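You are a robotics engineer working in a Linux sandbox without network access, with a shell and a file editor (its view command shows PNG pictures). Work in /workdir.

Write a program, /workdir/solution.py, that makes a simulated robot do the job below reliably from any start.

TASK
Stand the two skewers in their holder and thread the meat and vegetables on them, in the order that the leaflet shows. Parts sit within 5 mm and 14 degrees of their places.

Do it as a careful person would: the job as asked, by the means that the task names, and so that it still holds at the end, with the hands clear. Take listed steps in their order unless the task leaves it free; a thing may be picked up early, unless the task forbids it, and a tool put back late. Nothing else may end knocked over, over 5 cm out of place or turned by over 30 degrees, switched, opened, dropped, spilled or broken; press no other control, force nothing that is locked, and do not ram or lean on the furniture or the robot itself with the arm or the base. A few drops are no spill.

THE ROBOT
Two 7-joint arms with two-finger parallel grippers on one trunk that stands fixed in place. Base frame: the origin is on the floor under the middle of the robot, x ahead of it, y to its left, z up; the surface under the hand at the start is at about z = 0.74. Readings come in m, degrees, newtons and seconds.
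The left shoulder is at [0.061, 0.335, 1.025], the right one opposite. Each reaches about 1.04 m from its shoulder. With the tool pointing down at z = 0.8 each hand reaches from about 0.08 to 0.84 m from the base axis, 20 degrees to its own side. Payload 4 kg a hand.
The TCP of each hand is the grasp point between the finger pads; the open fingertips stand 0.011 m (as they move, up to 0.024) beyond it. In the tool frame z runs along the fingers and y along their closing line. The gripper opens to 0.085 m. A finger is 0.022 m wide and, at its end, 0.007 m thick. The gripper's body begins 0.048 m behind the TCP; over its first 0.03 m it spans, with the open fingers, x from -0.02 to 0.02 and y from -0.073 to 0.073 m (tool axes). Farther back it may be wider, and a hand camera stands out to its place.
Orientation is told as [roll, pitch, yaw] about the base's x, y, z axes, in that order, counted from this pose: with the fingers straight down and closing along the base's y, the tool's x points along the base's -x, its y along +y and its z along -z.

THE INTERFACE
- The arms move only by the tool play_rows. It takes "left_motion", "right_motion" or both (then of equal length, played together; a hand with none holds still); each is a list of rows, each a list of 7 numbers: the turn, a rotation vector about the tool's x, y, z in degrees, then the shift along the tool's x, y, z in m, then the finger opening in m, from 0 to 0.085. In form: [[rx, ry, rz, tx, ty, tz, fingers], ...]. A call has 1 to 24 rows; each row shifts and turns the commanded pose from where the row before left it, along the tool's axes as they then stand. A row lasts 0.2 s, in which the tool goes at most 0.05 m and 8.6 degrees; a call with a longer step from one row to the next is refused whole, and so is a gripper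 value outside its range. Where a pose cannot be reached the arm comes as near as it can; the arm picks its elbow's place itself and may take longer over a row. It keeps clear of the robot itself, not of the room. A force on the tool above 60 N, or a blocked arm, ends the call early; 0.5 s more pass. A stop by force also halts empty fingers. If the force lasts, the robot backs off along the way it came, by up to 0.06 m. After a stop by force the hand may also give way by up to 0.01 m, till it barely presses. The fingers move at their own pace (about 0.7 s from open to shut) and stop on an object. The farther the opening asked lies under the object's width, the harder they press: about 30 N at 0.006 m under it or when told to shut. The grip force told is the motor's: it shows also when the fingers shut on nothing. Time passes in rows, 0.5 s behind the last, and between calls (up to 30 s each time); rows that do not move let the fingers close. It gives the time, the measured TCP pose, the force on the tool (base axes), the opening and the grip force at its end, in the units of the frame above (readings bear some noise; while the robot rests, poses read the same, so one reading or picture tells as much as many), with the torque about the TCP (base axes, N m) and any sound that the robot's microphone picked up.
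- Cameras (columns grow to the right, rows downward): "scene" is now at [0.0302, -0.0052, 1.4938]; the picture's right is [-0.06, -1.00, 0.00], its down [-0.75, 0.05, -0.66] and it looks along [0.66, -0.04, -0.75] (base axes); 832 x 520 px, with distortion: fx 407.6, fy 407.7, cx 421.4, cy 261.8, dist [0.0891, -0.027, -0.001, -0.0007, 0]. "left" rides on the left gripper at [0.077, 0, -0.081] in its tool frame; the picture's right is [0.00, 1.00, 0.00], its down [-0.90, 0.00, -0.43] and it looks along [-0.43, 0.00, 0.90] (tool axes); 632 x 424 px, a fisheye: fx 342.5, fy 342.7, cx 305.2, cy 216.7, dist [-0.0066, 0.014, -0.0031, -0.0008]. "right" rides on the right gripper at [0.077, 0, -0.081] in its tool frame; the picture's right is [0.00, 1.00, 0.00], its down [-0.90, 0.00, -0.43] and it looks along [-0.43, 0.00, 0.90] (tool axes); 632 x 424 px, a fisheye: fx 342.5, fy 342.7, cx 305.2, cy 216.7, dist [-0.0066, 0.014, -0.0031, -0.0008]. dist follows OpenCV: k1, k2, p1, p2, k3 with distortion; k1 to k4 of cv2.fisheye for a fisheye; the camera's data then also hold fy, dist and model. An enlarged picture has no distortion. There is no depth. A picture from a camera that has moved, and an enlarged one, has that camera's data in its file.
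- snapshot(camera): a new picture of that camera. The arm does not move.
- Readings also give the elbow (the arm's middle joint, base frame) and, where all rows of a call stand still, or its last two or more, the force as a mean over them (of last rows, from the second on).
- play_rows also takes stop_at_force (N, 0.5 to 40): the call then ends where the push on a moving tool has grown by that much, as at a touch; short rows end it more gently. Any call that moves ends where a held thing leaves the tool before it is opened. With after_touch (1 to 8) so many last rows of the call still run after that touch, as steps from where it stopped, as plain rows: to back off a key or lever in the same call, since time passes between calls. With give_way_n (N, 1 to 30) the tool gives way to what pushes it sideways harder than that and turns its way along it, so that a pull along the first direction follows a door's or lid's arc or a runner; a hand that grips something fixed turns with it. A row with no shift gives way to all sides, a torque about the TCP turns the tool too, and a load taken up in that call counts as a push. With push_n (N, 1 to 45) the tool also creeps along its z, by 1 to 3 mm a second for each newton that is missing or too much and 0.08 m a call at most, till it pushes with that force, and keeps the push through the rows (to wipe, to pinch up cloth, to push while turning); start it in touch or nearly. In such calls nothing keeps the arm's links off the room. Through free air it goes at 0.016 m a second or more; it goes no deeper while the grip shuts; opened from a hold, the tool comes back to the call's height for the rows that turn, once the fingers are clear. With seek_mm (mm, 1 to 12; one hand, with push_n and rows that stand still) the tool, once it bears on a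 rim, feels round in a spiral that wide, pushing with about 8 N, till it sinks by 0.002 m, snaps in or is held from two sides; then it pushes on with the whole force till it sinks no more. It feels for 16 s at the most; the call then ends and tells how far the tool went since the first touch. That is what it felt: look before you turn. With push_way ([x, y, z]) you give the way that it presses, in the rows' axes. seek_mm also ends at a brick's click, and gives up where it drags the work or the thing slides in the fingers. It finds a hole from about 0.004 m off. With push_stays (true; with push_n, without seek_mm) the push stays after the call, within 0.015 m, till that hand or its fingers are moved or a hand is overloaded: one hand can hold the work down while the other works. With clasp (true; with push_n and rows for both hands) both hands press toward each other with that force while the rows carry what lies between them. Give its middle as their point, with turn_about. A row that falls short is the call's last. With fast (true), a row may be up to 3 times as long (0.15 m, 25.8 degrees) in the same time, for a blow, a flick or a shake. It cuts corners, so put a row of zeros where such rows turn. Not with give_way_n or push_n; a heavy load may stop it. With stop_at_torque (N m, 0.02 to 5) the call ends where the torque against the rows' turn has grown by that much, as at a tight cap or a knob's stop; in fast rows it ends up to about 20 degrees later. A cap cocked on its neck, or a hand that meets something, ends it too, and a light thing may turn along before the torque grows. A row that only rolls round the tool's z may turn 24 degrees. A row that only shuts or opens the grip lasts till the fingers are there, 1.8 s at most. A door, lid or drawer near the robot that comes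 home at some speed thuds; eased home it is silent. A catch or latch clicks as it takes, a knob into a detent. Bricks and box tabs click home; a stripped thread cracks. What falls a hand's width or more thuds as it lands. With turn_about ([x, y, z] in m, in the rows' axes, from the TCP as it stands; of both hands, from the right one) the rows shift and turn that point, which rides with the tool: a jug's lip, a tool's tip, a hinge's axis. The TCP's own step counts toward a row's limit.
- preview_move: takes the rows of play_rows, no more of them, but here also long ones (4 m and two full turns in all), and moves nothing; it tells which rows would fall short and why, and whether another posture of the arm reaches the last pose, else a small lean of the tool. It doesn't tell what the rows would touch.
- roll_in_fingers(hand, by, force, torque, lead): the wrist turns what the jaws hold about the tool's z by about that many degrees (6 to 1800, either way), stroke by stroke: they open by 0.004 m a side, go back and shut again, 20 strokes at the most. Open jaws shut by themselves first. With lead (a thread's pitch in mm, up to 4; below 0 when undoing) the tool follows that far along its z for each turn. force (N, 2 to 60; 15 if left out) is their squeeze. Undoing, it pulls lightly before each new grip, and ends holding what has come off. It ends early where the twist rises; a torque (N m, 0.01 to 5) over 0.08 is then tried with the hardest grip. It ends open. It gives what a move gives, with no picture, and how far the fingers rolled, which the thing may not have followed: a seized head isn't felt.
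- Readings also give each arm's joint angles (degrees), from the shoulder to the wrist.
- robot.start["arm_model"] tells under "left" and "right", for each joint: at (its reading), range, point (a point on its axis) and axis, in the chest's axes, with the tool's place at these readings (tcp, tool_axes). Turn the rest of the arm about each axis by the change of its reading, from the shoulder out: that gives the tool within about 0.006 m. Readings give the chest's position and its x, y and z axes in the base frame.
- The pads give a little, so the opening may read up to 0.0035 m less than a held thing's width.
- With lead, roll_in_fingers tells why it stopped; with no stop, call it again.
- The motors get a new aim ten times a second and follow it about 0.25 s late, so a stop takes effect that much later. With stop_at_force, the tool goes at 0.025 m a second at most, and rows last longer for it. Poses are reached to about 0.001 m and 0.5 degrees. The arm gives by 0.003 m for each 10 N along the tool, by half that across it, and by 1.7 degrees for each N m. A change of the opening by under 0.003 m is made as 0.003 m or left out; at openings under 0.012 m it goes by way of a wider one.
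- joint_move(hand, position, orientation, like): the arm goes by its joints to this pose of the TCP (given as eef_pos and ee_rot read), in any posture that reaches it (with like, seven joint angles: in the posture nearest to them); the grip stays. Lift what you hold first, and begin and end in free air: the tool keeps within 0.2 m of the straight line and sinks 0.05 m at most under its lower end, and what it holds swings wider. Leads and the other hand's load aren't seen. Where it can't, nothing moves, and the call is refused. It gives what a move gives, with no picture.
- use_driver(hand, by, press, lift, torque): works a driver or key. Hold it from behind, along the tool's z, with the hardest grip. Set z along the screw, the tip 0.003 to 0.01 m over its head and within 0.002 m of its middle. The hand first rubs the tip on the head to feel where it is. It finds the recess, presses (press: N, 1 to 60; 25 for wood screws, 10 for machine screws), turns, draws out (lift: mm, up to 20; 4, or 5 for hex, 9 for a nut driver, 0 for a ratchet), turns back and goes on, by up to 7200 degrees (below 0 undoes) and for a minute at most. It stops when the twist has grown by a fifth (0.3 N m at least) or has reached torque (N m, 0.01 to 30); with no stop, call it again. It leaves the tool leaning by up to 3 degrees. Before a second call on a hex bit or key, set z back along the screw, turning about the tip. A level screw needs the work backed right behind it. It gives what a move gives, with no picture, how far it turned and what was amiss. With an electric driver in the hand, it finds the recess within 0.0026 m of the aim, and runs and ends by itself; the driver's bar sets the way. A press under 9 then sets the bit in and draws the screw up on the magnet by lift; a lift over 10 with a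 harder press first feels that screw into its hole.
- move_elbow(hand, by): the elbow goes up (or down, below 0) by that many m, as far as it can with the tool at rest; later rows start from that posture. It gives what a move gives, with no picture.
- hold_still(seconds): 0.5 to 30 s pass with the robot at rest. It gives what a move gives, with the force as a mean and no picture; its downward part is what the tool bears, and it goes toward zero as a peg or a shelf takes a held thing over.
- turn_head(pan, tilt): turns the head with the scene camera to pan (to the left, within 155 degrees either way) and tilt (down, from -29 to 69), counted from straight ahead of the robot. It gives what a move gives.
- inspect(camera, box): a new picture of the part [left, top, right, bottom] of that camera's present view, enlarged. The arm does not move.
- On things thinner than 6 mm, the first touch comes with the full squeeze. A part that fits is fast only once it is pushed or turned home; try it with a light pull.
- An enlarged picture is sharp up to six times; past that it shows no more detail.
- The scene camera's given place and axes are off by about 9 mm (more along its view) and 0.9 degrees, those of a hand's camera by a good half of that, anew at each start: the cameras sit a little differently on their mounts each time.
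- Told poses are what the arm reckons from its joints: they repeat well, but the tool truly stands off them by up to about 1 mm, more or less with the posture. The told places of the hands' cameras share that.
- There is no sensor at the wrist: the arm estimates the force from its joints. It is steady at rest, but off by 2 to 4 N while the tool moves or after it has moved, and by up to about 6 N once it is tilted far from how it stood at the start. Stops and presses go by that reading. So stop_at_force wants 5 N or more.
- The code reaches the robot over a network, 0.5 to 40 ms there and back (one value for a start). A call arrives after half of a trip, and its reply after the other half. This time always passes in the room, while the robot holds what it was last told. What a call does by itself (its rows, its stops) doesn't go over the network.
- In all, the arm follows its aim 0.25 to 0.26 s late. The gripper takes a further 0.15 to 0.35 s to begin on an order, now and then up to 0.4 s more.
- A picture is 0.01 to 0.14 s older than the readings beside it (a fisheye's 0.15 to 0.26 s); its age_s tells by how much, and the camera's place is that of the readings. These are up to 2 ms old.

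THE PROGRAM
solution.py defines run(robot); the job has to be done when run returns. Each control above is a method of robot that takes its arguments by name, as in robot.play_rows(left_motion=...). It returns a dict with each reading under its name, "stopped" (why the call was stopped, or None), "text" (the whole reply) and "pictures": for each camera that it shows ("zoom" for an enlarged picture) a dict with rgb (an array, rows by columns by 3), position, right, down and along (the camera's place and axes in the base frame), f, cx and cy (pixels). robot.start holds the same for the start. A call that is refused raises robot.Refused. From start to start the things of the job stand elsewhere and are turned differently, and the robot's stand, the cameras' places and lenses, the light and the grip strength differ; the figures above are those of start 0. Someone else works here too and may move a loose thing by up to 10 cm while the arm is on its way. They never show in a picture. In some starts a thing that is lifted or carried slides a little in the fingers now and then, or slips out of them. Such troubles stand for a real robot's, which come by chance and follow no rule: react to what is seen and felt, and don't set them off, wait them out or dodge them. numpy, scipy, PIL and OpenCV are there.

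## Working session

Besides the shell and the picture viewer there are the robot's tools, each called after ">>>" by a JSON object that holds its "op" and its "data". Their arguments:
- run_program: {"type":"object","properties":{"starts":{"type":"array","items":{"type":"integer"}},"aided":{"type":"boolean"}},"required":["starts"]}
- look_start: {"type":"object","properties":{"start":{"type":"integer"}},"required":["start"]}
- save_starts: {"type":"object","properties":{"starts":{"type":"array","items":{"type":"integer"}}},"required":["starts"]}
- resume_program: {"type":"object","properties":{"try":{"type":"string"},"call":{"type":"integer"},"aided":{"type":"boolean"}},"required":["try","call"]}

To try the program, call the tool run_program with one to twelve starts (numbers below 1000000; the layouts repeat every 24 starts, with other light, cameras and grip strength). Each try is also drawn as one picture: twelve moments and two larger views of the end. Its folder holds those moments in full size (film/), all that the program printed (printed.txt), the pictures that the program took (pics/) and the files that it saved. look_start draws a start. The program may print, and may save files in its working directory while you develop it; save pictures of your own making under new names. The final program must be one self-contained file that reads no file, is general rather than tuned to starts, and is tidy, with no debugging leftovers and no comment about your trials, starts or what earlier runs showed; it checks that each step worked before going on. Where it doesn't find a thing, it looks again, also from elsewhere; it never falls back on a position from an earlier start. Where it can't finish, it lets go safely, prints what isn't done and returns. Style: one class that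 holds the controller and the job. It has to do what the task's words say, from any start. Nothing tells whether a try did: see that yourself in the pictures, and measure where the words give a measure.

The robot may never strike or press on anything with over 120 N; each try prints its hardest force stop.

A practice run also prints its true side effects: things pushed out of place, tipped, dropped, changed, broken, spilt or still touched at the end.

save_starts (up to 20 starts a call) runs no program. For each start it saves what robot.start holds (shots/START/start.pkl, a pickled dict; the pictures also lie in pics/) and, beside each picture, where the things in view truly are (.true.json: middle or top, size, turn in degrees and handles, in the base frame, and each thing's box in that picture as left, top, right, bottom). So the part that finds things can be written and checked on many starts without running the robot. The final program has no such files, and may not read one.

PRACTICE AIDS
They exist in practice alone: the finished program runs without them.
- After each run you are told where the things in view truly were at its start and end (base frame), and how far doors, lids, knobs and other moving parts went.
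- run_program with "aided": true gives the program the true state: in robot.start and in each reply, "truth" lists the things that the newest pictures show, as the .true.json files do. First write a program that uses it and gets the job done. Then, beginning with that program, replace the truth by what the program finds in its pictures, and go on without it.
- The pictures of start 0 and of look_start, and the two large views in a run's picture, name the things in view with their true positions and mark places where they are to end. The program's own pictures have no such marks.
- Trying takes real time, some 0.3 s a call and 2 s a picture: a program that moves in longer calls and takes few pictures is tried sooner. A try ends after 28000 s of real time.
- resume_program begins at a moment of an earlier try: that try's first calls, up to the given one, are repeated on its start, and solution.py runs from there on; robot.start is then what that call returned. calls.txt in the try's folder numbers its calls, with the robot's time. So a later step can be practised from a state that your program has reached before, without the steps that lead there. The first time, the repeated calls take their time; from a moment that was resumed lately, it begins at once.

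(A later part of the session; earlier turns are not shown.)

```bash
cd /workdir && cat all.sh && cat b.sh && wc -l src/core.py && diff src/core_037.py src/core.py; awk 'length>120' src/core.py | wc -l
```

```text
#!/bin/bash
export OMP_NUM_THREADS=1 OPENBLAS_NUM_THREADS=1
printf "%s\n" "$@" | xargs -P2 -I{} sh -c 'timeout 400 python3 oracle.py {} 2>&1 | grep -v "^Both" | uniq -c | tail -8 | cut -c1-200 > v/res{}.txt'
for n in "$@"; do cat v/res$n.txt; done
#!/bin/bash
# dev build: core + logging wrapper + optional extra line
cat src/core.py src/devwrap.py > solution.py; echo "$1" >> solution.py; python3 -c "import ast;ast.parse(open('solution.py').read())"
1775 src/core.py
1007,1008c1007,1009
<     def sight(self, view, kind, centre, radius):
<         """A piece's silhouette, with the outline of its slot if that is to be seen."""
---
>     def sight(self, view, kind, centre, radius, dim=.66):
>         """A piece's silhouette, with the outline of its slot if that is to be seen. The slot is at
>         most so dim, measured against what lies round it."""
1014c1015
<         dark = ((shade < .66) | through) & cv2.erode(filled(light.shape, seen.outline), disc(.7 * mm))
---
>         dark = ((shade < dim) | through) & cv2.erode(filled(light.shape, seen.outline), disc(.7 * mm))
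1020c1021
<                 score = min(area, 15) * (area * mm ** 2 / hull.sum()) ** 3 * (.66 - np.percentile(shade[hull], 25))
---
>                 score = min(area, 15) * (area * mm ** 2 / hull.sum()) ** 3 * (dim - np.percentile(shade[hull], 25))
1050c1051,1052
<         """Looks at a piece from two sides or more, till its slot shows, and fits its pose."""
---
>         """Looks at a piece from two sides or more, till its slot shows, and fits its pose. In a shaded
>         side the slot is faint."""
1052c1054
<         sights = []
---
>         views = []
1058,1060c1060,1064
<                 sights.append(self.sight(self.zoom(hand, piece.centre, .04), piece.kind, piece.centre, .031))
<                 if len(sights) > 1 and any(seen.slot is not None for seen in sights):
<                     return self.locate(piece, sights)
---
>                 views.append(self.zoom(hand, piece.centre, .04))
>                 for dim in (.66, .8):
>                     sights = [self.sight(view, piece.kind, piece.centre, .031, dim) for view in views]
>                     if len(views) > (1 if any(seen.slot is not None for seen in sights) else 5):
>                         return self.locate(piece, sights)
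1062c1066,1068
<         raise RuntimeError('the slot of the %s is not to be seen' % piece.kind)
---
>         if len(views) < 2:
>             raise RuntimeError('there is no way to look at the %s' % piece.kind)
>         return self.locate(piece, sights)
1065c1071,1072
<         """Fits a piece's pose to its silhouettes, starting from where its slot shows."""
---
>         """Fits a piece's pose to its silhouettes, starting from where its slot shows, or else with the
>         piece on its side."""
1067,1073c1074,1082
<         centre = sighted(sights)
<         best = max((s for s in sights if s.slot is not None), key=lambda s: cv2.contourArea(s.slot))
<         line = ray(best.view, best.slot.mean(0))
<         aside = best.view.place + line * ((centre - best.view.place) @ line) - centre
<         hole = unit(aside - line * np.sqrt(max(depth ** 2 - aside @ aside, (depth / 5) ** 2)))
<         tipped = Rotation.align_vectors([hole], [UP])[0].as_matrix()
<         centre, turned = self.fit_piece(piece.kind, sights, centre, [tipped @ spin(UP, a) for a in (0, 45, 90, 135)])
---
>         centre, turns = sighted(sights), [spin(UP, turn) for turn in (0, 45, 90, 135)]
>         holes = [turn[:, 0] for turn in turns]
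>         best = max((s for s in sights if s.slot is not None), key=lambda s: cv2.contourArea(s.slot), default=None)
>         if best:
>             line = ray(best.view, best.slot.mean(0))
>             aside = best.view.place + line * ((centre - best.view.place) @ line) - centre
>             holes = [unit(aside - line * np.sqrt(max(depth ** 2 - aside @ aside, (depth / 5) ** 2)))]
>         guesses = [Rotation.align_vectors([hole], [UP])[0].as_matrix() @ turn for hole, turn in product(holes, turns)]
>         centre, turned = self.fit_piece(piece.kind, sights, centre, guesses)
0
```

```bash
cd /workdir && sed -n 1,460p src/core.py
```

```text
"""Stands the two skewers in their holder and threads the food on them, layer by layer.

Lengths are in metres and angles in degrees. A pose is [x, y, z, yaw, roll, tilt]: at yaw 180 the
hand's camera faces away from the robot, and a positive tilt leans the fingers to the camera's side.
"""
from itertools import islice, product
from types import SimpleNamespace

import cv2
import numpy as np
from scipy.optimize import least_squares
from scipy.signal import fftconvolve
from scipy.spatial.transform import Rotation

# The leaflet's order, from the guard up. Each hand serves the skewer on its own side.
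RECIPE = {'left': ('lamb', 'onion', 'lamb', 'pepper', 'lamb'),
          'right': ('chicken', 'pepper', 'chicken', 'tomato', 'chicken')}
SIDE = {'left': 1, 'right': -1}
OTHER = {'left': 'right', 'right': 'left'}

# Food: half sizes (along the slot, across it, along the hole) and the roundness of the outline.
FOOD = {'lamb': (np.array([.0170, .0148, .0140]), 1.26),
        'chicken': (np.array([.0175, .0152, .0135]), 1.37),
        'pepper': (np.array([.0154, .0161, .0100]), 1.55),
        'onion': (np.array([.0163, .0152, .0090]), 1.40),
        'tomato': (np.array([.0170, .0170, .0145]), 1.70)}
SLOT = np.array([.00345, .00166])

# Colours as stretches of log chroma round white: direction, least and greatest strength.
COLOURS = {'plain': (0, 0, .02), 'table': (-76, .11, .17), 'blue': (134, .4, .8),
           'rest': (-45, .28, .36), 'handle': (-56, .40, .55), 'chicken': (-66, .42, 1.),
           'yellow': (-76, .8, 1.5), 'lamb': (-2, .35, 1.3), 'tomato': (-29, .85, 1.5),
           'pepper': (-129, .35, 1.4), 'onion': (43, .17, 1.2)}
SHADED = {'lamb': 'rest', 'tomato': 'lamb', 'chicken': 'handle'}
WHITE_FROM_TABLE = np.array([-.03, .12])
UNSEEN = 255

# What a search or a fit raises where a picture shows too little.
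POOR_PICTURE = (ValueError, IndexError, cv2.error)

# Heights, and sizes of the holder and the skewers.
TABLE = .74
REST, PLATE, BOARD, BARS, RIM = TABLE + .004, TABLE + .006, TABLE + .012, TABLE + .022, TABLE + .041
SOCKET_OFFSET = .06
HANDLE, HANDLE_RADIUS, GUARD, GRIP_AT, LENGTH = .052, .007, .061, .085, .214
BLADE_WIDE, BLADE_THIN = .006, .0025
BLADE_WIDTHS = np.arange(.0025, .007, .0005)
TIP = PLATE + LENGTH
LEAFLET_WIDTH, LEAFLET_SLOPE = .43, 2.1
WALL = .71

# The robot.
SHOULDER = {hand: np.array([.061, .335 * side, 1.025]) for hand, side in SIDE.items()}
UPPER_ARM, FOREARM, WRIST = .42, .314, .3095
CAMERA_PLACE = np.array([.0775, 0, -.081])
CAMERA_LEAN = 25.5
STRAIGHT = np.array([0., 15, 0, 105, 0, 0, 0])
ELBOW_PLAY = .07
OPEN = .085
PAD = .011
PINCH = 5.5
SQUEEZE = {'lamb': .0045, 'chicken': .0045, 'pepper': .0045, 'onion': .0045, 'tomato': .0058}
THREAD_TILT = 60
HOVER = .045

# The left hand's poses for calibrating: x and y from the holder, height, yaw from straight ahead, tilt.
TOUR = ((-.1, .12, .14, 40, 22), (-.14, .06, .16, 0, 5), (-.14, .08, .14, -55, 20), (-.05, .12, .12, -100, 50),
        (-.16, .1, .15, -120, 0), (-.16, .12, .16, -160, -10))

# The map of the table.
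CELL = .002
MAP_ORIGIN = np.array([.36, -.9])
MAP = np.stack(np.meshgrid(np.arange(340), np.arange(900), indexing='ij'), -1) * CELL + MAP_ORIGIN

UP = np.array([0., 0, 1])
DOWN_AXES = np.diag([-1., 1, -1])


def unit(vector):
    return vector / np.linalg.norm(vector)


def spin(axis, degrees):
    return cv2.Rodrigues(np.radians(degrees) * np.asarray(axis, float))[0]


def bearing(vector):
    return np.degrees(np.arctan2(vector[1], vector[0]))


def angle(a, b):
    return np.degrees(np.arccos(np.clip(unit(a) @ unit(b), -1, 1)))


def near_turn(degrees, centre):
    """The same direction, counted within half a turn of a centre."""
    return centre + (degrees - centre + 180) % 360 - 180


def axes(pose):
    """The tool's axes at a pose, as columns."""
    return spin(UP, pose[3]) @ spin((1, 0, 0), pose[4]) @ spin((0, 1, 0), pose[5]) @ DOWN_AXES


def make_pose(position, tool_axes, near_yaw):
    yaw, roll, tilt = Rotation.from_matrix(tool_axes @ DOWN_AXES).as_euler('ZXY', degrees=True)
    return np.r_[position, near_turn(yaw, near_yaw), roll, tilt]


def shifted(pose, shift):
    return np.r_[pose[:3] + shift, pose[3:]]


def subdivide(way, length, degrees):
    """Poses along a way, no farther apart than a length and an angle."""
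    poses = [way[0]]
    for a, b in zip(way, way[1:]):
        count = int(max(np.linalg.norm((b - a)[:3]) / length, np.linalg.norm((b - a)[3:]) / degrees)) + 1
        poses += list(np.linspace(a, b, count + 1)[1:])
    return poses


def fingertip(width):
    """How far the fingertips stand beyond the TCP at an opening."""
    return np.sqrt(.05715 ** 2 - (width / 2 - .005) ** 2) - .0324


def lattice(low, high, spacing):
    lines = [np.linspace(a, b, int(np.ceil((b - a) / spacing)) + 1) for a, b in zip(low, high)]
    return np.stack(np.meshgrid(*lines), -1).reshape(-1, len(lines))


def gripper(opening, closed=None):
    """Points all over the hand, in the tool's frame, as it shuts from one opening to another."""
    inner, outer = (closed or opening) / 2, opening / 2
    tip = fingertip(2 * inner)
    half = np.vstack([lattice((-PAD, inner, tip - .012), (PAD, outer + .008, tip), .0045),
                      lattice((-PAD, inner, tip - .04), (PAD, outer + .014, tip - .018), .0075),
                      lattice((-.019, inner, tip - .052), (.019, outer + .026, tip - .04), .013),
                      lattice((-.02, 0, -.08), (.02, .063 + outer / 4, -.04), .02),
                      lattice((-.038, 0, -.14), (.038, .04, -.08), .026),
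                      lattice((-.053, 0, -.125), (-.053, .02, -.085), .02),
                      lattice((.066, 0, -.115), (.098, .016, -.073), .022),
                      lattice((.035, 0, -.17), (.088, .048, -.135), .027),
                      lattice((-.05, 0, -.36), (.05, .05, -.17), .034)])
    return np.vstack([half, half * (1, -1, 1)])


def extent(kind, directions):
    """How far a piece reaches from its middle along directions given in its own frame."""
    half, power = FOOD[kind]
    return (np.abs(directions * half) ** power).sum(-1) ** (1 / power)


def girth(along):
    """A skewer's greatest width at a distance from its butt, leaving out the guard."""
    return 2 * HANDLE_RADIUS if along < HANDLE else BLADE_WIDE


def crossing(origins, directions):
    """The point nearest to several rays."""
    across = [np.eye(3) - np.outer(d, d) for d in directions]
    return np.linalg.solve(sum(across), sum(a @ o for a, o in zip(across, origins)))


def project(view, points):
    """The pixels at which a view shows some points."""
    local = (np.asarray(points) - view.place) @ view.axes
    x, y, z = np.moveaxis(local, -1, 0)
    if view.model == 'fisheye':
        radius = np.hypot(x, y) + 1e-12
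        off = np.arctan2(radius, z)
        gain = off * np.polyval([*view.dist[::-1], 1], off ** 2) / radius
        x, y = x * gain, y * gain
    else:
        x, y = x / np.maximum(z, 1e-6), y / np.maximum(z, 1e-6)
        if view.model:
            k1, k2, p1, p2, k3 = view.dist
            r2 = np.minimum(x * x + y * y, 2.5)
            gain = np.polyval([k3, k2, k1, 1], r2)
            x, y = (x * gain + 2 * p1 * x * y + p2 * (r2 + 2 * x * x),
                    y * gain + 2 * p2 * x * y + p1 * (r2 + 2 * y * y))
    return np.stack([x, y], -1) * view.focal + view.centre


def ray(view, pixel):
    """The line of sight through a pixel of an enlarged picture."""
    return view.axes @ unit(np.r_[(pixel - view.centre) / view.focal, 1])


def sighted(sights):
    """Where the lines of sight through the middles of some silhouettes cross."""
    return crossing([seen.view.place for seen in sights],
                    [ray(seen.view, (seen.outline.min(0) + seen.outline.max(0)) / 2) for seen in sights])


def at_height(origin, direction, z):
    return origin + direction * (z - origin[2]) / direction[2]


def lifted(xy, z):
    return np.concatenate([xy, np.full(xy.shape[:-1] + (1,), z)], -1)


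def sample(view, image, points, smooth=True, outside=0):
    """What a picture shows at a grid of points."""
    pixels = project(view, points).astype(np.float32)
    mode = cv2.INTER_LINEAR if smooth else cv2.INTER_NEAREST
    return cv2.remap(image, pixels[..., 0], pixels[..., 1], mode, borderValue=outside)


def chroma(rgb):
    logs = np.log(rgb + np.float32(4))
    return logs[..., (0, 2)] - logs[..., 1:2]


def classify(rgb, white):
    """Each pixel's nearest colour, as its index in COLOURS."""
    tint = chroma(cv2.GaussianBlur(rgb.astype(np.float32), (0, 0), 1.2)) - white.astype(np.float32)
    tint = tint[..., 0] + 1j * tint[..., 1]
    distances = []
    for direction, least, most in COLOURS.values():
        along = tint * np.complex64(np.exp(-1j * np.radians(direction)))
        distances.append(np.abs(along - along.real.clip(least, most)))
    return np.argmin(distances, 0).astype(np.uint8)


def coloured(classes, *names):
    return np.isin(classes, [list(COLOURS).index(name) for name in names]).astype(np.uint8)


def disc(radius):
    size = 2 * max(1, round(radius)) + 1
    return cv2.getStructuringElement(cv2.MORPH_ELLIPSE, (size, size))


def opened(mask, radius):
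    return cv2.morphologyEx(mask, cv2.MORPH_OPEN, disc(radius))


def closed(mask, radius):
    return cv2.morphologyEx(mask, cv2.MORPH_CLOSE, disc(radius))


def blobs(mask):
    """Outlines of a mask's regions, the largest first."""
    found = cv2.findContours(mask, cv2.RETR_EXTERNAL, cv2.CHAIN_APPROX_NONE)[0]
    return sorted((outline[:, 0] for outline in found), key=cv2.contourArea, reverse=True)


def filled(shape, outline):
    return cv2.fillConvexPoly(np.zeros(shape, np.uint8), cv2.convexHull(np.int32(np.round(outline))), 1)


def cells(xy):
    """Column and row of places on the map."""
    return ((np.asarray(xy)[..., :2] - MAP_ORIGIN) / CELL)[..., ::-1]


def places(column_row):
    return np.asarray(column_row)[..., ::-1] * CELL + MAP_ORIGIN


def lookup(chart, points):
    index = np.rint(cells(points)).astype(int)
    return chart[index[..., 1].clip(0, chart.shape[0] - 1), index[..., 0].clip(0, chart.shape[1] - 1)]


def footprint(points, radius=0):
    """The map's cells within a radius of the hull of some places."""
    ring = radius * np.array([(np.cos(a), np.sin(a)) for a in np.arange(16) * np.pi / 8])
    corners = np.atleast_2d(points)[:, None, :2] + ring
    return filled(MAP.shape[:2], cells(corners.reshape(-1, 2))) > 0


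def clearance(heights, pose, body):
    """The least height of a body over a map of heights."""
    points = pose[:3] + body @ axes(pose).T
    return (points[:, 2] - lookup(heights, points)).min()


def tangents(view, outline, count, within=None):
    """Outward normals of planes through the camera that touch an outline, where it isn't cut off."""
    turns = np.arange(count) * 2 * np.pi / count
    directions = np.c_[np.cos(turns), np.sin(turns)]
    reach = (outline - view.centre) / view.focal @ directions.T
    normals = np.c_[directions, -reach.max(0) - .5 / view.focal[0]]
    normals = normals / np.linalg.norm(normals, axis=1)[:, None] @ view.axes.T
    if within is None:
        return normals
    touch = outline[reach.argmax(0)]
    return normals[cv2.erode(within, disc(3), borderValue=0)[touch[:, 1], touch[:, 0]] > 0]


def gaps(planes, point):
    """Signed distances of a point from planes given as pairs of a camera's place and normals."""
    return np.concatenate([normals @ (point - place) for place, normals in planes])


def stripe(view, start, end, widths, span):
    """Looks for a thin bar near a line; gives its strength and the point at its middle."""
    middle = (start + end) / 2
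    across = unit(np.cross(end - start, middle - view.place))
    step = .0001
    offsets = np.arange(-span - .005, span + .005, step)
    points = np.linspace(start, end, 40)[:, None] + offsets[:, None] * across
    strip = np.log(sample(view, view.rgb, points) + np.float32(8))
    edges = np.linalg.norm(np.gradient(cv2.GaussianBlur(strip, (0, 0), 2.2, sigmaY=2), axis=1), axis=2)
    best = (0, middle)
    for width in widths:
        count = round(width / step)
        scores = np.sqrt(np.sqrt(edges[:, count:] * edges[:, :-count])).mean(0)
        centres = (offsets[count:] + offsets[:-count]) / 2
        scores[np.abs(centres) > span] = 0
        if scores.max() ** 2 / step / 1000 > best[0]:
            best = (scores.max() ** 2 / step / 1000, middle + centres[scores.argmax()] * across)
    return best


class Cook:
    """The robot's controller and the job. A step that fails raises RuntimeError and is tried anew."""

    def __init__(self, robot):
        self.robot = robot
        self.troubles = (RuntimeError, robot.Refused, *POOR_PICTURE)
        self.now = robot.start
        self.arms = robot.start['arm_model']
        self.chest = np.array(robot.start['chest position'])
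        self.lenses = dict(robot.start['pictures'])
        leaning = spin((0, 1, 0), -CAMERA_LEAN) @ spin(UP, 90)
        self.mounts = {'left': (CAMERA_PLACE, leaning), 'right': (CAMERA_PLACE, leaning),
                       'scene': (np.zeros(3), np.eye(3))}
        self.whites = {}
        self.opening = {hand: OPEN for hand in SIDE}
        self.yaw = {hand: 180 - side * self.joints(hand)[6] for hand, side in SIDE.items()}
        self.parked = {}
        self.raised = {hand: STRAIGHT for hand in SIDE}
        self.holder = None
        self.sockets = {}
        self.occupied = set()
        self.standing = set()
        self.unchecked = set()
        self.blades = {}
        self.threaded = {hand: [] for hand in SIDE}
        self.held = {}
        self.ground = np.full(MAP.shape[:2], TABLE, np.float32)
        self.pieces = []
        self.laid = {}
        self.skewers = []
        self.berths = []
        self.failures = 0
        self.random = np.random.default_rng(0)

    # ---- Arms ----------------------------------------------------------------------------------

    def joints(self, hand):
        return np.array(self.now[hand + '_joint angles'], float)

    def pose(self, hand):
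        turned = Rotation.from_euler('xyz', self.now[hand + '_ee_rot'], degrees=True).as_matrix()
        return make_pose(self.now[hand + '_eef_pos'], turned @ DOWN_AXES, self.yaw[hand])

    @staticmethod
    def easy_yaw(hand, position):
        """The yaw at which the wrist is untwisted."""
        return 180 + bearing(position - SHOULDER[hand])

    def kinematics(self, hand, joints):
        """The TCP, the tool's axes, the Jacobian and the elbow at some joint angles."""
        arm = self.arms[hand]
        turned, moved, lines = np.eye(3), self.chest, []
        for axis, point, change in zip(arm['axis'], arm['point'], joints - arm['at']):
            axis, point = turned @ axis, turned @ point + moved
            lines.append((axis, point))
            turn = spin(axis, change)
            turned, moved = turn @ turned, turn @ (moved - point) + point
        tcp = turned @ arm['tcp'] + moved
        directions, points = np.array(lines).transpose(1, 0, 2)
        jacobian = np.vstack([np.cross(directions, tcp - points).T, directions.T])
        return tcp, turned @ np.transpose(arm['tool_axes']), jacobian, points[3]

    @staticmethod
    def top_elbow(hand, wrist):
        """Where the elbow is when it is as high as it can be."""
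        distance = min(np.linalg.norm(wrist - SHOULDER[hand]), UPPER_ARM + FOREARM - .001)
        along = unit(wrist - SHOULDER[hand])
        foot = (UPPER_ARM ** 2 - FOREARM ** 2 + distance ** 2) / (2 * distance)
        return SHOULDER[hand] + along * foot + unit(UP - along * along[2]) * np.sqrt(UPPER_ARM ** 2 - foot ** 2)

    def off_walls(self, point, margin):
        return self.holder is None or abs(point[1] - self.holder[1]) < WALL - margin

    def comfortable(self, hand, pose):
        """A quick test of whether the arm is likely to reach a pose."""
        fingers = axes(pose)[:, 2]
        wrist = pose[:3] - WRIST * fingers
        return (.31 < np.linalg.norm(wrist - SHOULDER[hand]) < .715 and self.off_walls(wrist, .14)
                and abs(pose[3] - self.easy_yaw(hand, wrist)) < 160
                and angle(wrist - self.top_elbow(hand, wrist), fingers) < 108)

    def rehearse(self, hand, joints, way, raising=False):
        """Follows a way with the least joint motion, as the arm does, if need be raising the elbow at
        each of its poses. Gives the steps with their joint angles, or None if a joint comes near its
        stop or the arm near a wall or the parked other arm."""
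        low, high = np.transpose(self.arms[hand]['range']) + [[6, 6, 6, 15, 6, 6, 6], [-6] * 7]
        low, high = np.minimum(low, joints), np.maximum(high, joints)
        other = self.parking(OTHER[hand])
        other_wrist = other[:3] - WRIST * axes(other)[:, 2]
        other_arm = np.vstack([np.linspace(other[:3], other_wrist, 5),
                               np.linspace(other_wrist, self.top_elbow(OTHER[hand], other_wrist), 5)])
        chances = [(way[0], True)] * 20 if raising and np.abs(joints - self.raised[hand]).max() > 1 else []
        for a, b in zip(way, way[1:]):
            chances += [(pose, False) for pose in subdivide([a, b], .042, 7)[1:]] + [(b, True)] * 20 * raising
        elbow = self.kinematics(hand, joints)[3]
        steps = [SimpleNamespace(pose=way[0], joints=joints, elbow=elbow, swung=False)]
        for pose, may_swing in chances:
            wrist, before = pose[:3] - WRIST * axes(pose)[:, 2], elbow
            rise = self.top_elbow(hand, wrist) - elbow
            if may_swing and not (np.linalg.norm(rise) > .058 if steps[-1].swung
                                  else np.linalg.norm(rise) > ELBOW_PLAY and abs(joints[5]) > 6):
                continue
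            for aim, swing in (((steps[-1].pose + pose) / 2, may_swing), (pose, False), (pose, False)):
                tcp, tool_axes, jacobian, elbow = self.kinematics(hand, joints)
                inverse = np.linalg.solve(jacobian @ jacobian.T + 1e-5 * np.eye(6), jacobian).T
                error = np.r_[aim[:3] - tcp, cv2.Rodrigues(axes(aim) @ tool_axes.T)[0][:, 0]]
                joints = joints + np.degrees(inverse @ error)
                if swing:
                    gain = np.r_[np.cross(jacobian[3:, :3].T, elbow - SHOULDER[hand]) @ rise, np.zeros(4)]
                    joints = joints + 8 * unit(gain - inverse @ jacobian @ gain)
            own = np.array([pose[:3], (pose[:3] + wrist) / 2, wrist, elbow])
            outward = (elbow[1] - before[1]) * SIDE[hand] > .001
            overshoot = elbow + (elbow - before) / 2
            if (np.linalg.norm(error[:3]) > .004 or (joints < low).any() or (joints > high).any()
                    or elbow[2] < 1 or (outward and not self.off_walls(overshoot, .11))
                    or (self.holder is not None
                        and np.linalg.norm(own[:, None] - other_arm, axis=2).min() < .15)):
                return None
            if may_swing and steps[-1].swung:
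                steps.pop()
            steps.append(SimpleNamespace(pose=pose, joints=joints, elbow=elbow, swung=may_swing))
        return steps

    @staticmethod
    def ways(start, goal, detours):
        """Ways between two poses: straight, over what is in between, then with detours."""
        def at(pose, z):
            return shifted(pose, UP * max(0, z - pose[2]))

        yield [start, goal]
        for z in (.86, .94, 1.02):
            if z > goal[2]:
                yield [start, at(goal, z), goal]
            if z > start[2]:
                yield [start, at(start, z), goal]
            if z > max(start[2], goal[2]):
                yield [start, at(start, z), at(goal, z), goal]
        random = np.random.default_rng(0)
        for count in range(detours):
            z = (.9, 1.03)[count % 2]
            via = at((start + goal) / 2, z) + random.normal(0, (.04, .06, .01, 30, 0, 0))
```

```bash
cd /workdir && sed -n 460,900p src/core.py
```

```text
            via = at((start + goal) / 2, z) + random.normal(0, (.04, .06, .01, 30, 0, 0))
            via[[0, 5]] = min(via[0], .64), random.uniform(0, 65)
            yield [start, at(start, z), via, at(goal, z), goal] if count % 4 > 1 else [start, via, goal]

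    def route(self, hand, goal, body, then=(), after=None, detours=4):
        """A free way to a pose from which the arm can go on through some further poses, or None.
        It starts where the arm is, or else where another route ends."""
        start, joints = (after.end, after.joints) if after else (self.pose(hand), self.joints(hand))
        heights = self.heights(after and after.taken)
        least = min(.01, clearance(heights, start, body) - .001)

        def free(pose):
            leaving = np.linalg.norm((pose - start)[:3]) < .07 or np.allclose(pose[:2], start[:2])
            return clearance(heights, pose, body) >= (least if leaving else .01)

        for way in self.ways(start, goal, detours) if clearance(heights, goal, body) > .01 else ():
            if not all(map(free, subdivide(way, .015, 5))):
                continue
            for raising in (False, True):
                steps = self.rehearse(hand, joints, subdivide(way, .3, 40) if raising else way, raising)
                rest = steps and self.rehearse(hand, steps[-1].joints, [goal, *then])
                if rest:
                    return SimpleNamespace(steps=steps[1:], joints=rest[-1].joints, end=rest[-1].pose, taken=None)
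        return None

    def move(self, hand, way, touch=None, step=.045):
        """Plays a way. With a touch force it ends at a touch, and tells whether it did."""
        poses = subdivide([self.pose(hand), *way], step, 7.5)
        opening = self.opening[hand]
        rows = [[*Rotation.from_matrix(axes(a).T @ axes(b)).as_rotvec(degrees=True),
                 *((b - a)[:3] @ axes(a)), opening] for a, b in zip(poses, poses[1:])]
        rows += [[0, 0, 0, 0, 0, 0, opening]] * 2
        for first in range(0, len(rows), 24):
            self.play(hand, rows[first:first + 24], **({'stop_at_force': touch} if touch else {}))
            self.yaw[hand] = poses[min(first + 12, len(poses) - 1)][3]
            self.yaw[hand] = self.pose(hand)[3]
            stopped = self.now['stopped']
            short = stopped or 'out of reach' in self.now['text']
            if hand in self.held and 'left the tool' in (stopped or ''):
                self.fingers(hand, opening)
            if hand in self.held and not self.holding(hand):
                del self.held[hand]
                raise RuntimeError('what the %s hand carried slipped out' % hand)
            if stopped and touch:
                return True
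            if short:
                raise RuntimeError('the %s arm fell short: %s' % (hand, stopped or 'out of reach'))
        return False

    def play(self, hand, rows, **options):
        self.now = self.robot.play_rows(**{hand + '_motion': np.array(rows, float).tolist()}, **options)

    def settle(self, hand, goal):
        """Corrects a hand's pose till it reads as the goal."""
        for _ in range(3):
            error = goal - self.pose(hand)
            if np.abs(error[:2]).max() < .00035 and abs(error[2]) < .001 and np.abs(error[3:]).max() < .6:
                break
            self.move(hand, [goal])

    def body(self, hand, opening=None):
        points = gripper(self.opening[hand] if opening is None else opening)
        return np.vstack([points, self.held[hand].points]) if hand in self.held else points

    def follow(self, hand, steps):
        """Plays rehearsed steps and tells whether the arm kept to them. The stages are short near a
        wall, and where the wrist is nearly straight and the elbow hard to foresee."""
        stage = []
        for step, following in zip(steps, steps[1:] + [None]):
            if step.swung:
                self.raise_elbow(hand)
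            else:
                stage.append(step.pose)
                if following and not following.swung and (
                        len(stage) < 2 or (abs(following.joints[5]) > 20 and self.off_walls(following.elbow, .14))):
                    continue
                if not self.rehearse(hand, self.joints(hand), [self.pose(hand), *stage]):
                    return False
                self.move(hand, stage)
                stage = []
            elbow = self.kinematics(hand, self.joints(hand))[3]
            astray = elbow - step.elbow
            if (np.linalg.norm(astray) > .025 or np.abs(step.joints - self.joints(hand)).max() > 15
                    or (astray[1] * SIDE[hand] > .005 and not self.off_walls(elbow, .115))):
                return False
        return True

    def travel(self, hand, goal, then=(), detours=40):
        """Goes to a pose by a free way, planning anew where the arm strays; tells whether it got there."""
        for _ in range(15):
            route = self.route(hand, goal, self.body(hand), then, detours=detours)
            if not route or self.follow(hand, route.steps):
                return bool(route)
        return False

    def go(self, hand, goal, opening=None, then=()):
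        """Sets the fingers, if an opening is given, and goes to a pose."""
        if opening is not None and abs(opening - self.opening[hand]) > .0005:
            self.fingers(hand, opening)
        if not self.travel(hand, goal, then):
            self.untwist(hand)
            if not self.travel(hand, goal, then):
                raise RuntimeError('the %s arm has no free way' % hand)

    def raise_elbow(self, hand):
        pose = self.pose(hand)
        top = self.top_elbow(hand, pose[:3] - WRIST * axes(pose)[:, 2])
        elbow = np.array(self.now[hand + '_elbow'])
        if np.linalg.norm(top - elbow) > ELBOW_PLAY:
            self.now = self.robot.move_elbow(hand=hand, by=float(top[2] - elbow[2]))
        self.raised[hand] = self.joints(hand)

    def parking(self, hand):
        """A pose high up on the hand's own side, out of the scene camera's sight of the table."""
        y = .32 * SIDE[hand] if self.holder is None else self.holder[1] + .43 * SIDE[hand]
        return np.array([.67, y, 1.05, 180, 0, 22])

    def park(self, hand):
        """Takes a hand to its parking pose, with the wrist untwisted and the elbow up."""
        def twisted(joints):
            return joints[5] < 0 or abs(joints[4]) > 85

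        goal = self.parking(hand)
        for _ in range(3):
            if np.linalg.norm((self.pose(hand) - goal)[:3]) < .01 and not twisted(self.joints(hand)):
                break
            route = self.route(hand, goal, self.body(hand))
            if not route or twisted(route.joints):
                self.untwist(hand)
            self.go(hand, goal)
            self.raise_elbow(hand)
        self.parked[hand] = self.joints(hand)

    def untwist(self, hand):
        """Straightens the wrist high over the table, where its joints can turn back with the tool at rest."""
        tcp, tool_axes = self.kinematics(hand, STRAIGHT)[:2]
        for turn in (0, -45, 45, -90, 90, -135, 135):
            goal = make_pose(tcp, tool_axes @ spin(UP, turn), 180)
            if self.travel(hand, goal, detours=12):
                self.raise_elbow(hand)
                orientation = Rotation.from_matrix(tool_axes @ DOWN_AXES).as_euler('xyz', degrees=True)
                self.now = self.robot.joint_move(hand=hand, position=tcp.tolist(), orientation=orientation.tolist(),
                                                 like=STRAIGHT.tolist())
                self.yaw[hand] = 180
                return

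    def fingers(self, hand, opening):
        self.opening[hand] = opening
        self.play(hand, [[0, 0, 0, 0, 0, 0, opening]])

    def holding(self, hand):
        return self.now[hand + '_grip_force'] > 1.2 and self.now[hand + '_grip_width'] > .0013

    # ---- Cameras -------------------------------------------------------------------------------

    def turn_head(self, pan):
        self.robot.turn_head(pan=float(pan), tilt=48.)
        self.now = self.robot.hold_still(seconds=.5)

    def carrier(self, camera):
        """Place and axes of what a camera rides on."""
        if camera == 'scene':
            told = self.lenses[camera]
            turned = Rotation.from_matrix(np.transpose([told['right'], told['down'], told['along']]))
            return np.array(told['position']), turned.as_matrix()
        pose = self.pose(camera)
        return pose[:3], axes(pose)

    def lens(self, camera, picture):
        """A view: a picture with its camera's optics and calibrated place."""
        view = SimpleNamespace(
            camera=camera, rgb=picture['rgb'], carrier=self.carrier(camera), classes=None,
            model=picture.get('model'), dist=np.array(picture.get('dist', ())),
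            focal=np.array([picture['f'], picture.get('fy', picture['f'])]),
            centre=np.array([picture['cx'], picture['cy']]))
        self.mount(view)
        return view

    def mount(self, view):
        (place, turned), (offset, leaning) = view.carrier, self.mounts[view.camera]
        view.place, view.axes = place + turned @ offset, turned @ leaning

    def snapshot(self, camera):
        picture = self.robot.snapshot(camera=camera)['pictures'][camera]
        self.lenses[camera] = picture
        return self.lens(camera, picture)

    def zoom(self, camera, points, margin):
        """An enlarged picture of some points and what lies within a margin of them."""
        whole = self.lens(camera, self.lenses[camera])
        around = np.atleast_2d(points)[:, None] + margin * np.vstack([whole.axes.T[:2], -whole.axes.T[:2]])
        pixels = project(whole, around.reshape(-1, 3))
        size = whole.rgb.shape[1::-1]
        low, high = np.clip(pixels.min(0), 0, size), np.clip(pixels.max(0), 0, size)
        if (high - low).min() < 12:
            raise RuntimeError('a place is out of the %s camera\'s sight' % camera)
        box = [int(value) for value in (*low, *high)]
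        return self.lens(camera, self.robot.inspect(camera=camera, box=box)['pictures']['zoom'])

    def classes(self, view):
        if view.classes is None:
            view.classes = classify(view.rgb, self.whites[view.camera])
        return view.classes

    def share(self, view, points, *colours):
        """The share of some points at which a view shows one of some colours."""
        return coloured(sample(view, self.classes(view), points[None], False), *colours).mean()

    def plan_view(self, views, z):
        """The colours that the views show on the map's cells, taken to lie at a height."""
        chart = np.full(MAP.shape[:2], UNSEEN, np.uint8)
        for view in views:
            seen = sample(view, self.classes(view), lifted(MAP, z), False, UNSEEN)
            chart = np.where(chart == UNSEEN, seen, chart)
        return chart

    def balance(self, views, bare):
        """Takes a camera's white from cells where the table is mostly bare."""
        rgb = np.vstack([sample(view, view.rgb, lifted(MAP, TABLE))[bare] for view in views])
        self.whites[views[0].camera] = np.median(chroma(rgb[rgb.max(1) > 70]), 0) + WHITE_FROM_TABLE

    def calibrate(self, views):
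        """Fits the three cameras' mounts so that their rays to the same marks meet."""
        grid = lattice(self.holder[:2] - (.25, .34), self.holder[:2] + (.14, .34), .0006)
        grid = lifted(grid.reshape(-1, len(np.unique(grid[:, 0])), 2), BOARD)
        marks = []
        for view in views:
            flat = sample(view, view.rgb, grid)
            lit = cv2.erode((flat.max(2) > 45).astype(np.uint8), disc(4))
            keys, looks = cv2.SIFT_create(2500, contrastThreshold=.01).detectAndCompute(
                cv2.cvtColor(flat, cv2.COLOR_RGB2GRAY), lit)
            small = [key.size < 12 for key in keys]
            spots = np.float32([key.pt for key in keys])[small]
            points = grid[0, 0] + np.outer(spots[:, 0], grid[0, 1] - grid[0, 0]) \
                + np.outer(spots[:, 1], grid[1, 0] - grid[0, 0])
            marks.append((points, looks[small], (points - view.place) @ view.axes))
        pairs = []
        for i, j in product(range(len(views)), repeat=2):
            if i < j and views[i].camera != 'scene':
                for best, second in cv2.BFMatcher().knnMatch(marks[i][1], marks[j][1], k=2):
                    a, b = marks[i][0][best.queryIdx], marks[j][0][best.trainIdx]
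                    if (best.distance < .75 * second.distance and np.linalg.norm(a - b) < .04
                            and angle(a - views[i].place, b - views[j].place) > 9):
                        pairs.append((i, j, unit(marks[i][2][best.queryIdx]), unit(marks[j][2][best.trainIdx])))
        if len(pairs) < 300:
            raise RuntimeError('too few marks to calibrate the cameras')
        first, second, rays, other_rays = map(np.array, zip(*pairs))
        nominal = dict(self.mounts)

        def misses(changes):
            for (camera, (offset, leaning)), change in zip(nominal.items(), changes.reshape(3, 6)):
                self.mounts[camera] = offset + change[:3] / 1000, leaning @ spin(change[3:], 1)
            for view in views:
                self.mount(view)
            place, turned = np.array([v.place for v in views]), np.array([v.axes for v in views])
            a, b = np.einsum('nij,nj->ni', turned[first], rays), np.einsum('nij,nj->ni', turned[second], other_rays)
            base = place[second] - place[first]
            lever = np.sqrt((np.cross(base, a) ** 2 + np.cross(base, b) ** 2).sum(1))
            pixels = 340 * (base * np.cross(a, b)).sum(1) / lever
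            return np.r_[pixels, changes * np.tile(np.repeat([.02, .2], 3), 3)]

        changes = np.zeros(18)
        for scale in (3, .4):
            changes = least_squares(misses, changes, loss='cauchy', f_scale=scale).x
        if np.median(np.abs(misses(changes))) > 1:
            self.mounts = nominal
            raise RuntimeError('the cameras\' pictures do not agree')

    # ---- The table -----------------------------------------------------------------------------

    def on_holder(self, points):
        """Places given in the holder's frame, whose y runs from the right socket to the left one."""
        return np.asarray(points) @ spin(UP, self.holder[2])[:2, :2].T + self.holder[:2]

    def holder_area(self, low, high):
        return footprint(self.on_holder(list(product(*zip(low, high)))))

    def find_holder(self, views):
        """Matches the plate and its two labels; gives the holder's x, y and yaw."""
        chart = self.plan_view(views, PLATE)
        layers = [coloured(chart, 'plain'), coloured(chart, 'lamb'), coloured(chart, 'yellow', 'chicken')]
        offsets = np.stack(np.meshgrid(*[np.arange(-70, 71) * CELL] * 2, indexing='ij'), -1)
        best = (0,)
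        for yaw in range(-24, 25, 3):
            x, y = np.moveaxis(offsets @ spin(UP, yaw)[:2, :2], -1, 0)
            plate = (np.abs(x) < .04) & (np.abs(y) < .11)
            border = (np.abs(x) < .055) & (np.abs(y) < .125) & ~plate
            labels = [(np.abs(x + .026) < .01) & (np.abs(y - side * SOCKET_OFFSET) < .03) for side in (1, -1)]
            shapes = [plate / plate.sum() - border / border.sum()] + [.5 * label / label.sum() for label in labels]
            score = sum(fftconvolve(layer, shape[::-1, ::-1], 'same') for layer, shape in zip(layers, shapes))
            if score.max() > best[0]:
                best = (score.max(), *MAP.reshape(-1, 2)[score.argmax()], yaw)
        if best[0] < .7:
            raise RuntimeError('the holder is not to be seen')
        return np.array(best[1:])

    def find_socket(self, views, guess):
        """Finds a socket's middle by the circles of its bore and its rim."""
        step = .0002
        offsets = np.stack(np.meshgrid(*[np.arange(-120, 121) * step] * 2, indexing='ij'), -1)
        around = (offsets[..., 0] + 1j * offsets[..., 1])[55:-55, 55:-55]
        score = 0
        for z, radius in ((RIM - .003, .0077), (RIM, .0113)):
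            edges = 0
            for view in views:
                grey = sample(view, view.rgb, lifted(guess + offsets, z)).mean(2, dtype=np.float32)
                along_x, along_y = np.gradient(cv2.GaussianBlur(np.log(grey + 8), (0, 0), 1))
                slope = (along_x + 1j * along_y) * (cv2.erode(grey, disc(4)) > 0)
                edges = edges + slope ** 2 / (np.abs(slope) ** 1.5 + 1e-4)
            ring = np.exp(-((np.abs(around) - radius) / .00025) ** 2 - 2j * np.angle(around))
            score = score + fftconvolve(edges, ring / np.abs(ring).sum(), 'valid').real
        if score.max() < 3 * score.std():
            raise RuntimeError('a socket is not to be seen')
        return guess + (np.array(np.unravel_index(score.argmax(), score.shape)) - 55) * step

    def table_views(self):
        """The table's two halves in the scene camera, with the hands out of the way."""
        for hand in SIDE:
            self.park(hand)
        halves = [lattice((.47, y, TABLE), (.97, y + .58, TABLE), 1) for y in self.holder[1] + np.array([0, -.58])]
        return [self.zoom('scene', corners, .015) for corners in halves]

    def prepare(self):
        """Finds the holder, then looks at it from many sides to calibrate the cameras."""
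        for hand in SIDE:
            self.raise_elbow(hand)
        for hand in SIDE:
            self.park(hand)
        if self.failures:
            self.turn_head(self.random.uniform(-20, 20))
        view = self.snapshot('scene')
        self.balance([view], (MAP[..., 0] > .5) & (np.abs(MAP[..., 1]) < .6))
        self.holder = self.find_holder([view])
        self.turn_head(bearing(self.holder))
        self.snapshot('scene')
        scene = self.table_views()
        self.balance(scene, (MAP[..., 0] > .5) & (np.abs(MAP[..., 1] - self.holder[1]) < .6))
        self.chart(scene)
        views = []
        for hand, side in SIDE.items():
            for x, y, z, yaw, tilt in TOUR:
                x, y = self.holder[:2] + (x, y * side) + self.random.normal(0, .01 * bool(self.failures), 2)
                goal = np.array([x, y, TABLE + z, 180 + yaw * side, 0, tilt])
                if self.travel(hand, goal, detours=4):
                    views.append(self.snapshot(hand))
            self.park(hand)
        if min(sum(view.camera == hand for view in views) for hand in SIDE) < 5:
            raise RuntimeError('too few views to calibrate the cameras')
        details = [self.zoom('scene', lifted(self.on_holder((-.07, y)), TABLE), .13) for y in (.15, 0, -.15)]
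        self.calibrate(views + details)
        for view in scene:
            self.mount(view)
        bare = cv2.erode(coloured(self.plan_view(scene, TABLE), 'table'), disc(8)) > 0
        bare &= self.holder_area((-.22, -.3), (.1, .3))
        for hand in SIDE:
            self.balance([view for view in views if view.camera == hand], bare)
        self.holder = self.find_holder(scene)
        sockets = {hand: self.find_socket(views, self.on_holder((0, side * SOCKET_OFFSET)))
                   for hand, side in SIDE.items()}
        line = sockets['left'] - sockets['right']
        if abs(np.linalg.norm(line) - 2 * SOCKET_OFFSET) > .003:
            raise RuntimeError('the sockets were not found at their distance')
        self.holder = np.r_[sockets['right'] + line / 2, bearing(line) - 90]
        self.sockets = sockets

    def chart(self, views):
        """Draws the heights of what stays in its place: boards, rest, holder and leaflet."""
        low, high = self.plan_view(views, TABLE), self.plan_view(views, BOARD)
        bare = opened(coloured(low, 'table'), 6)
        front = MAP[np.argmax(bare.sum(1) > .6 * bare.sum(1).max()), 0, 0]
        table = footprint(places(np.vstack(blobs(bare)[:4]))) & (MAP[..., 0] > front + .015)
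        plate = self.holder_area((-.04, -.11), (.04, .11))
        free = table & ~self.holder_area((-.05, -.12), (.075, .12))
        self.ground = np.full(MAP.shape[:2], TABLE, np.float32)
        for colour in ('plain', 'blue'):
            for outline in blobs(opened(coloured(low, colour) & coloured(high, colour) & free, 7)):
                if cv2.contourArea(outline) * CELL ** 2 > .02 and places(outline)[:, 0].max() < self.holder[0] + .2:
                    self.ground[filled(low.shape, cv2.boxPoints(cv2.minAreaRect(outline))) > 0] = BOARD
        for outline in blobs(opened(closed(coloured(low, 'rest', 'handle'), 4) & free, 8))[:1]:
            corners = places(cv2.boxPoints(cv2.minAreaRect(outline)))
            long, short = sorted((corners[1] - corners[0], corners[2] - corners[1]), key=np.linalg.norm)[::-1]
            if np.linalg.norm(long) > .15:
                self.ground[footprint(corners)] = REST
                for end in (1, -1):
                    bar = [corners.mean(0) + unit(long) * end * a + short * b for a in (.057, .084) for b in (-.5, .5)]
                    self.ground[footprint(bar)] = BARS
        self.ground[plate] = PLATE
        for side in SIDE.values():
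            self.ground[footprint(self.on_holder((0, side * SOCKET_OFFSET)), .0115)] = RIM
        behind = self.holder_area((.08, -.55), (.4, .55)) & (cv2.dilate(self.ground, disc(9)) == TABLE)
        for outline in blobs(opened(closed(opened(coloured(low, 'plain') & behind, 3), 14), 7))[:1]:
            points = places(outline)
            frames = [spin(UP, yaw)[:2, :2] for yaw in range(-20, 21)]
            frame = max(frames, key=lambda frame: np.percentile((points - points.mean(0)) @ frame[:, 0], 2))
            points, (depth, aside) = points @ frame, np.moveaxis(MAP @ frame, -1, 0)
            foot = np.percentile(points[:, 0], 2) - .004
            edge = points[points[:, 0] < foot + .06, 1]
            right, left = min(edge.min(), edge.max() - LEAFLET_WIDTH), edge.max()
            leaflet = (depth > foot) & (aside > right - .005) & (aside < left + .005)
            self.ground[leaflet] = TABLE + np.minimum(.025 + LEAFLET_SLOPE * (depth[leaflet] - foot), .275)
            table &= ~leaflet
        self.pieces, self.skewers = [], []
        return table

    def find_pieces(self, views, table):
        """Adds the loose pieces that the views show to those already known."""
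        z = TABLE + .02
        chart = self.plan_view(views, z)
        eye = views[0].place

        def seen_at(points):
            return np.array([at_height(eye, point - eye, z) for point in points])

        weight = table.astype(np.float32)
        for hand in self.standing:
            weight[footprint(seen_at(lifted(np.tile(self.sockets[hand], (2, 1)), 0) + np.outer(
                [RIM, self.stack_top(hand)], UP)), .026)] = 0
        for kind in FOOD:
            mask = coloured(chart, kind) * weight
            if kind in ('lamb', 'chicken'):
                y = SOCKET_OFFSET * (1 if kind == 'lamb' else -1)
                label = self.on_holder(list(product((-.037, -.015), (y - .031, y + .031))))
                mask[footprint(seen_at(lifted(label, PLATE)))] *= .5
            while True:
                share = cv2.filter2D(mask, -1, disc(8) / np.float32(disc(8).sum()))
                if share.max() < .52:
                    break
                xy = MAP.reshape(-1, 2)[share.argmax()]
                for _ in range(3):
                    near = mask * footprint(xy, .024)
                    xy = (MAP * near[..., None]).sum((0, 1)) / near.sum()
                mask[footprint(xy, .02) | footprint(MAP.reshape(-1, 2)[share.argmax()], .012)] = 0
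                base = min(lookup(self.ground, xy), BARS)
                centre = at_height(eye, lifted(xy, z) - eye, base + FOOD[kind][0][2])
                if all(np.linalg.norm((centre - piece.centre)[:2]) > .022 for piece in self.pieces):
                    self.pieces.append(SimpleNamespace(kind=kind, centre=centre, axes=None))

    def find_skewers(self, views, table):
        """Adds the lying skewers that the views show, by their handles."""
        z = TABLE + .018
        chart, by_label = self.plan_view(views, z), self.holder_area((-.06, -.12), (.02, 0))
```

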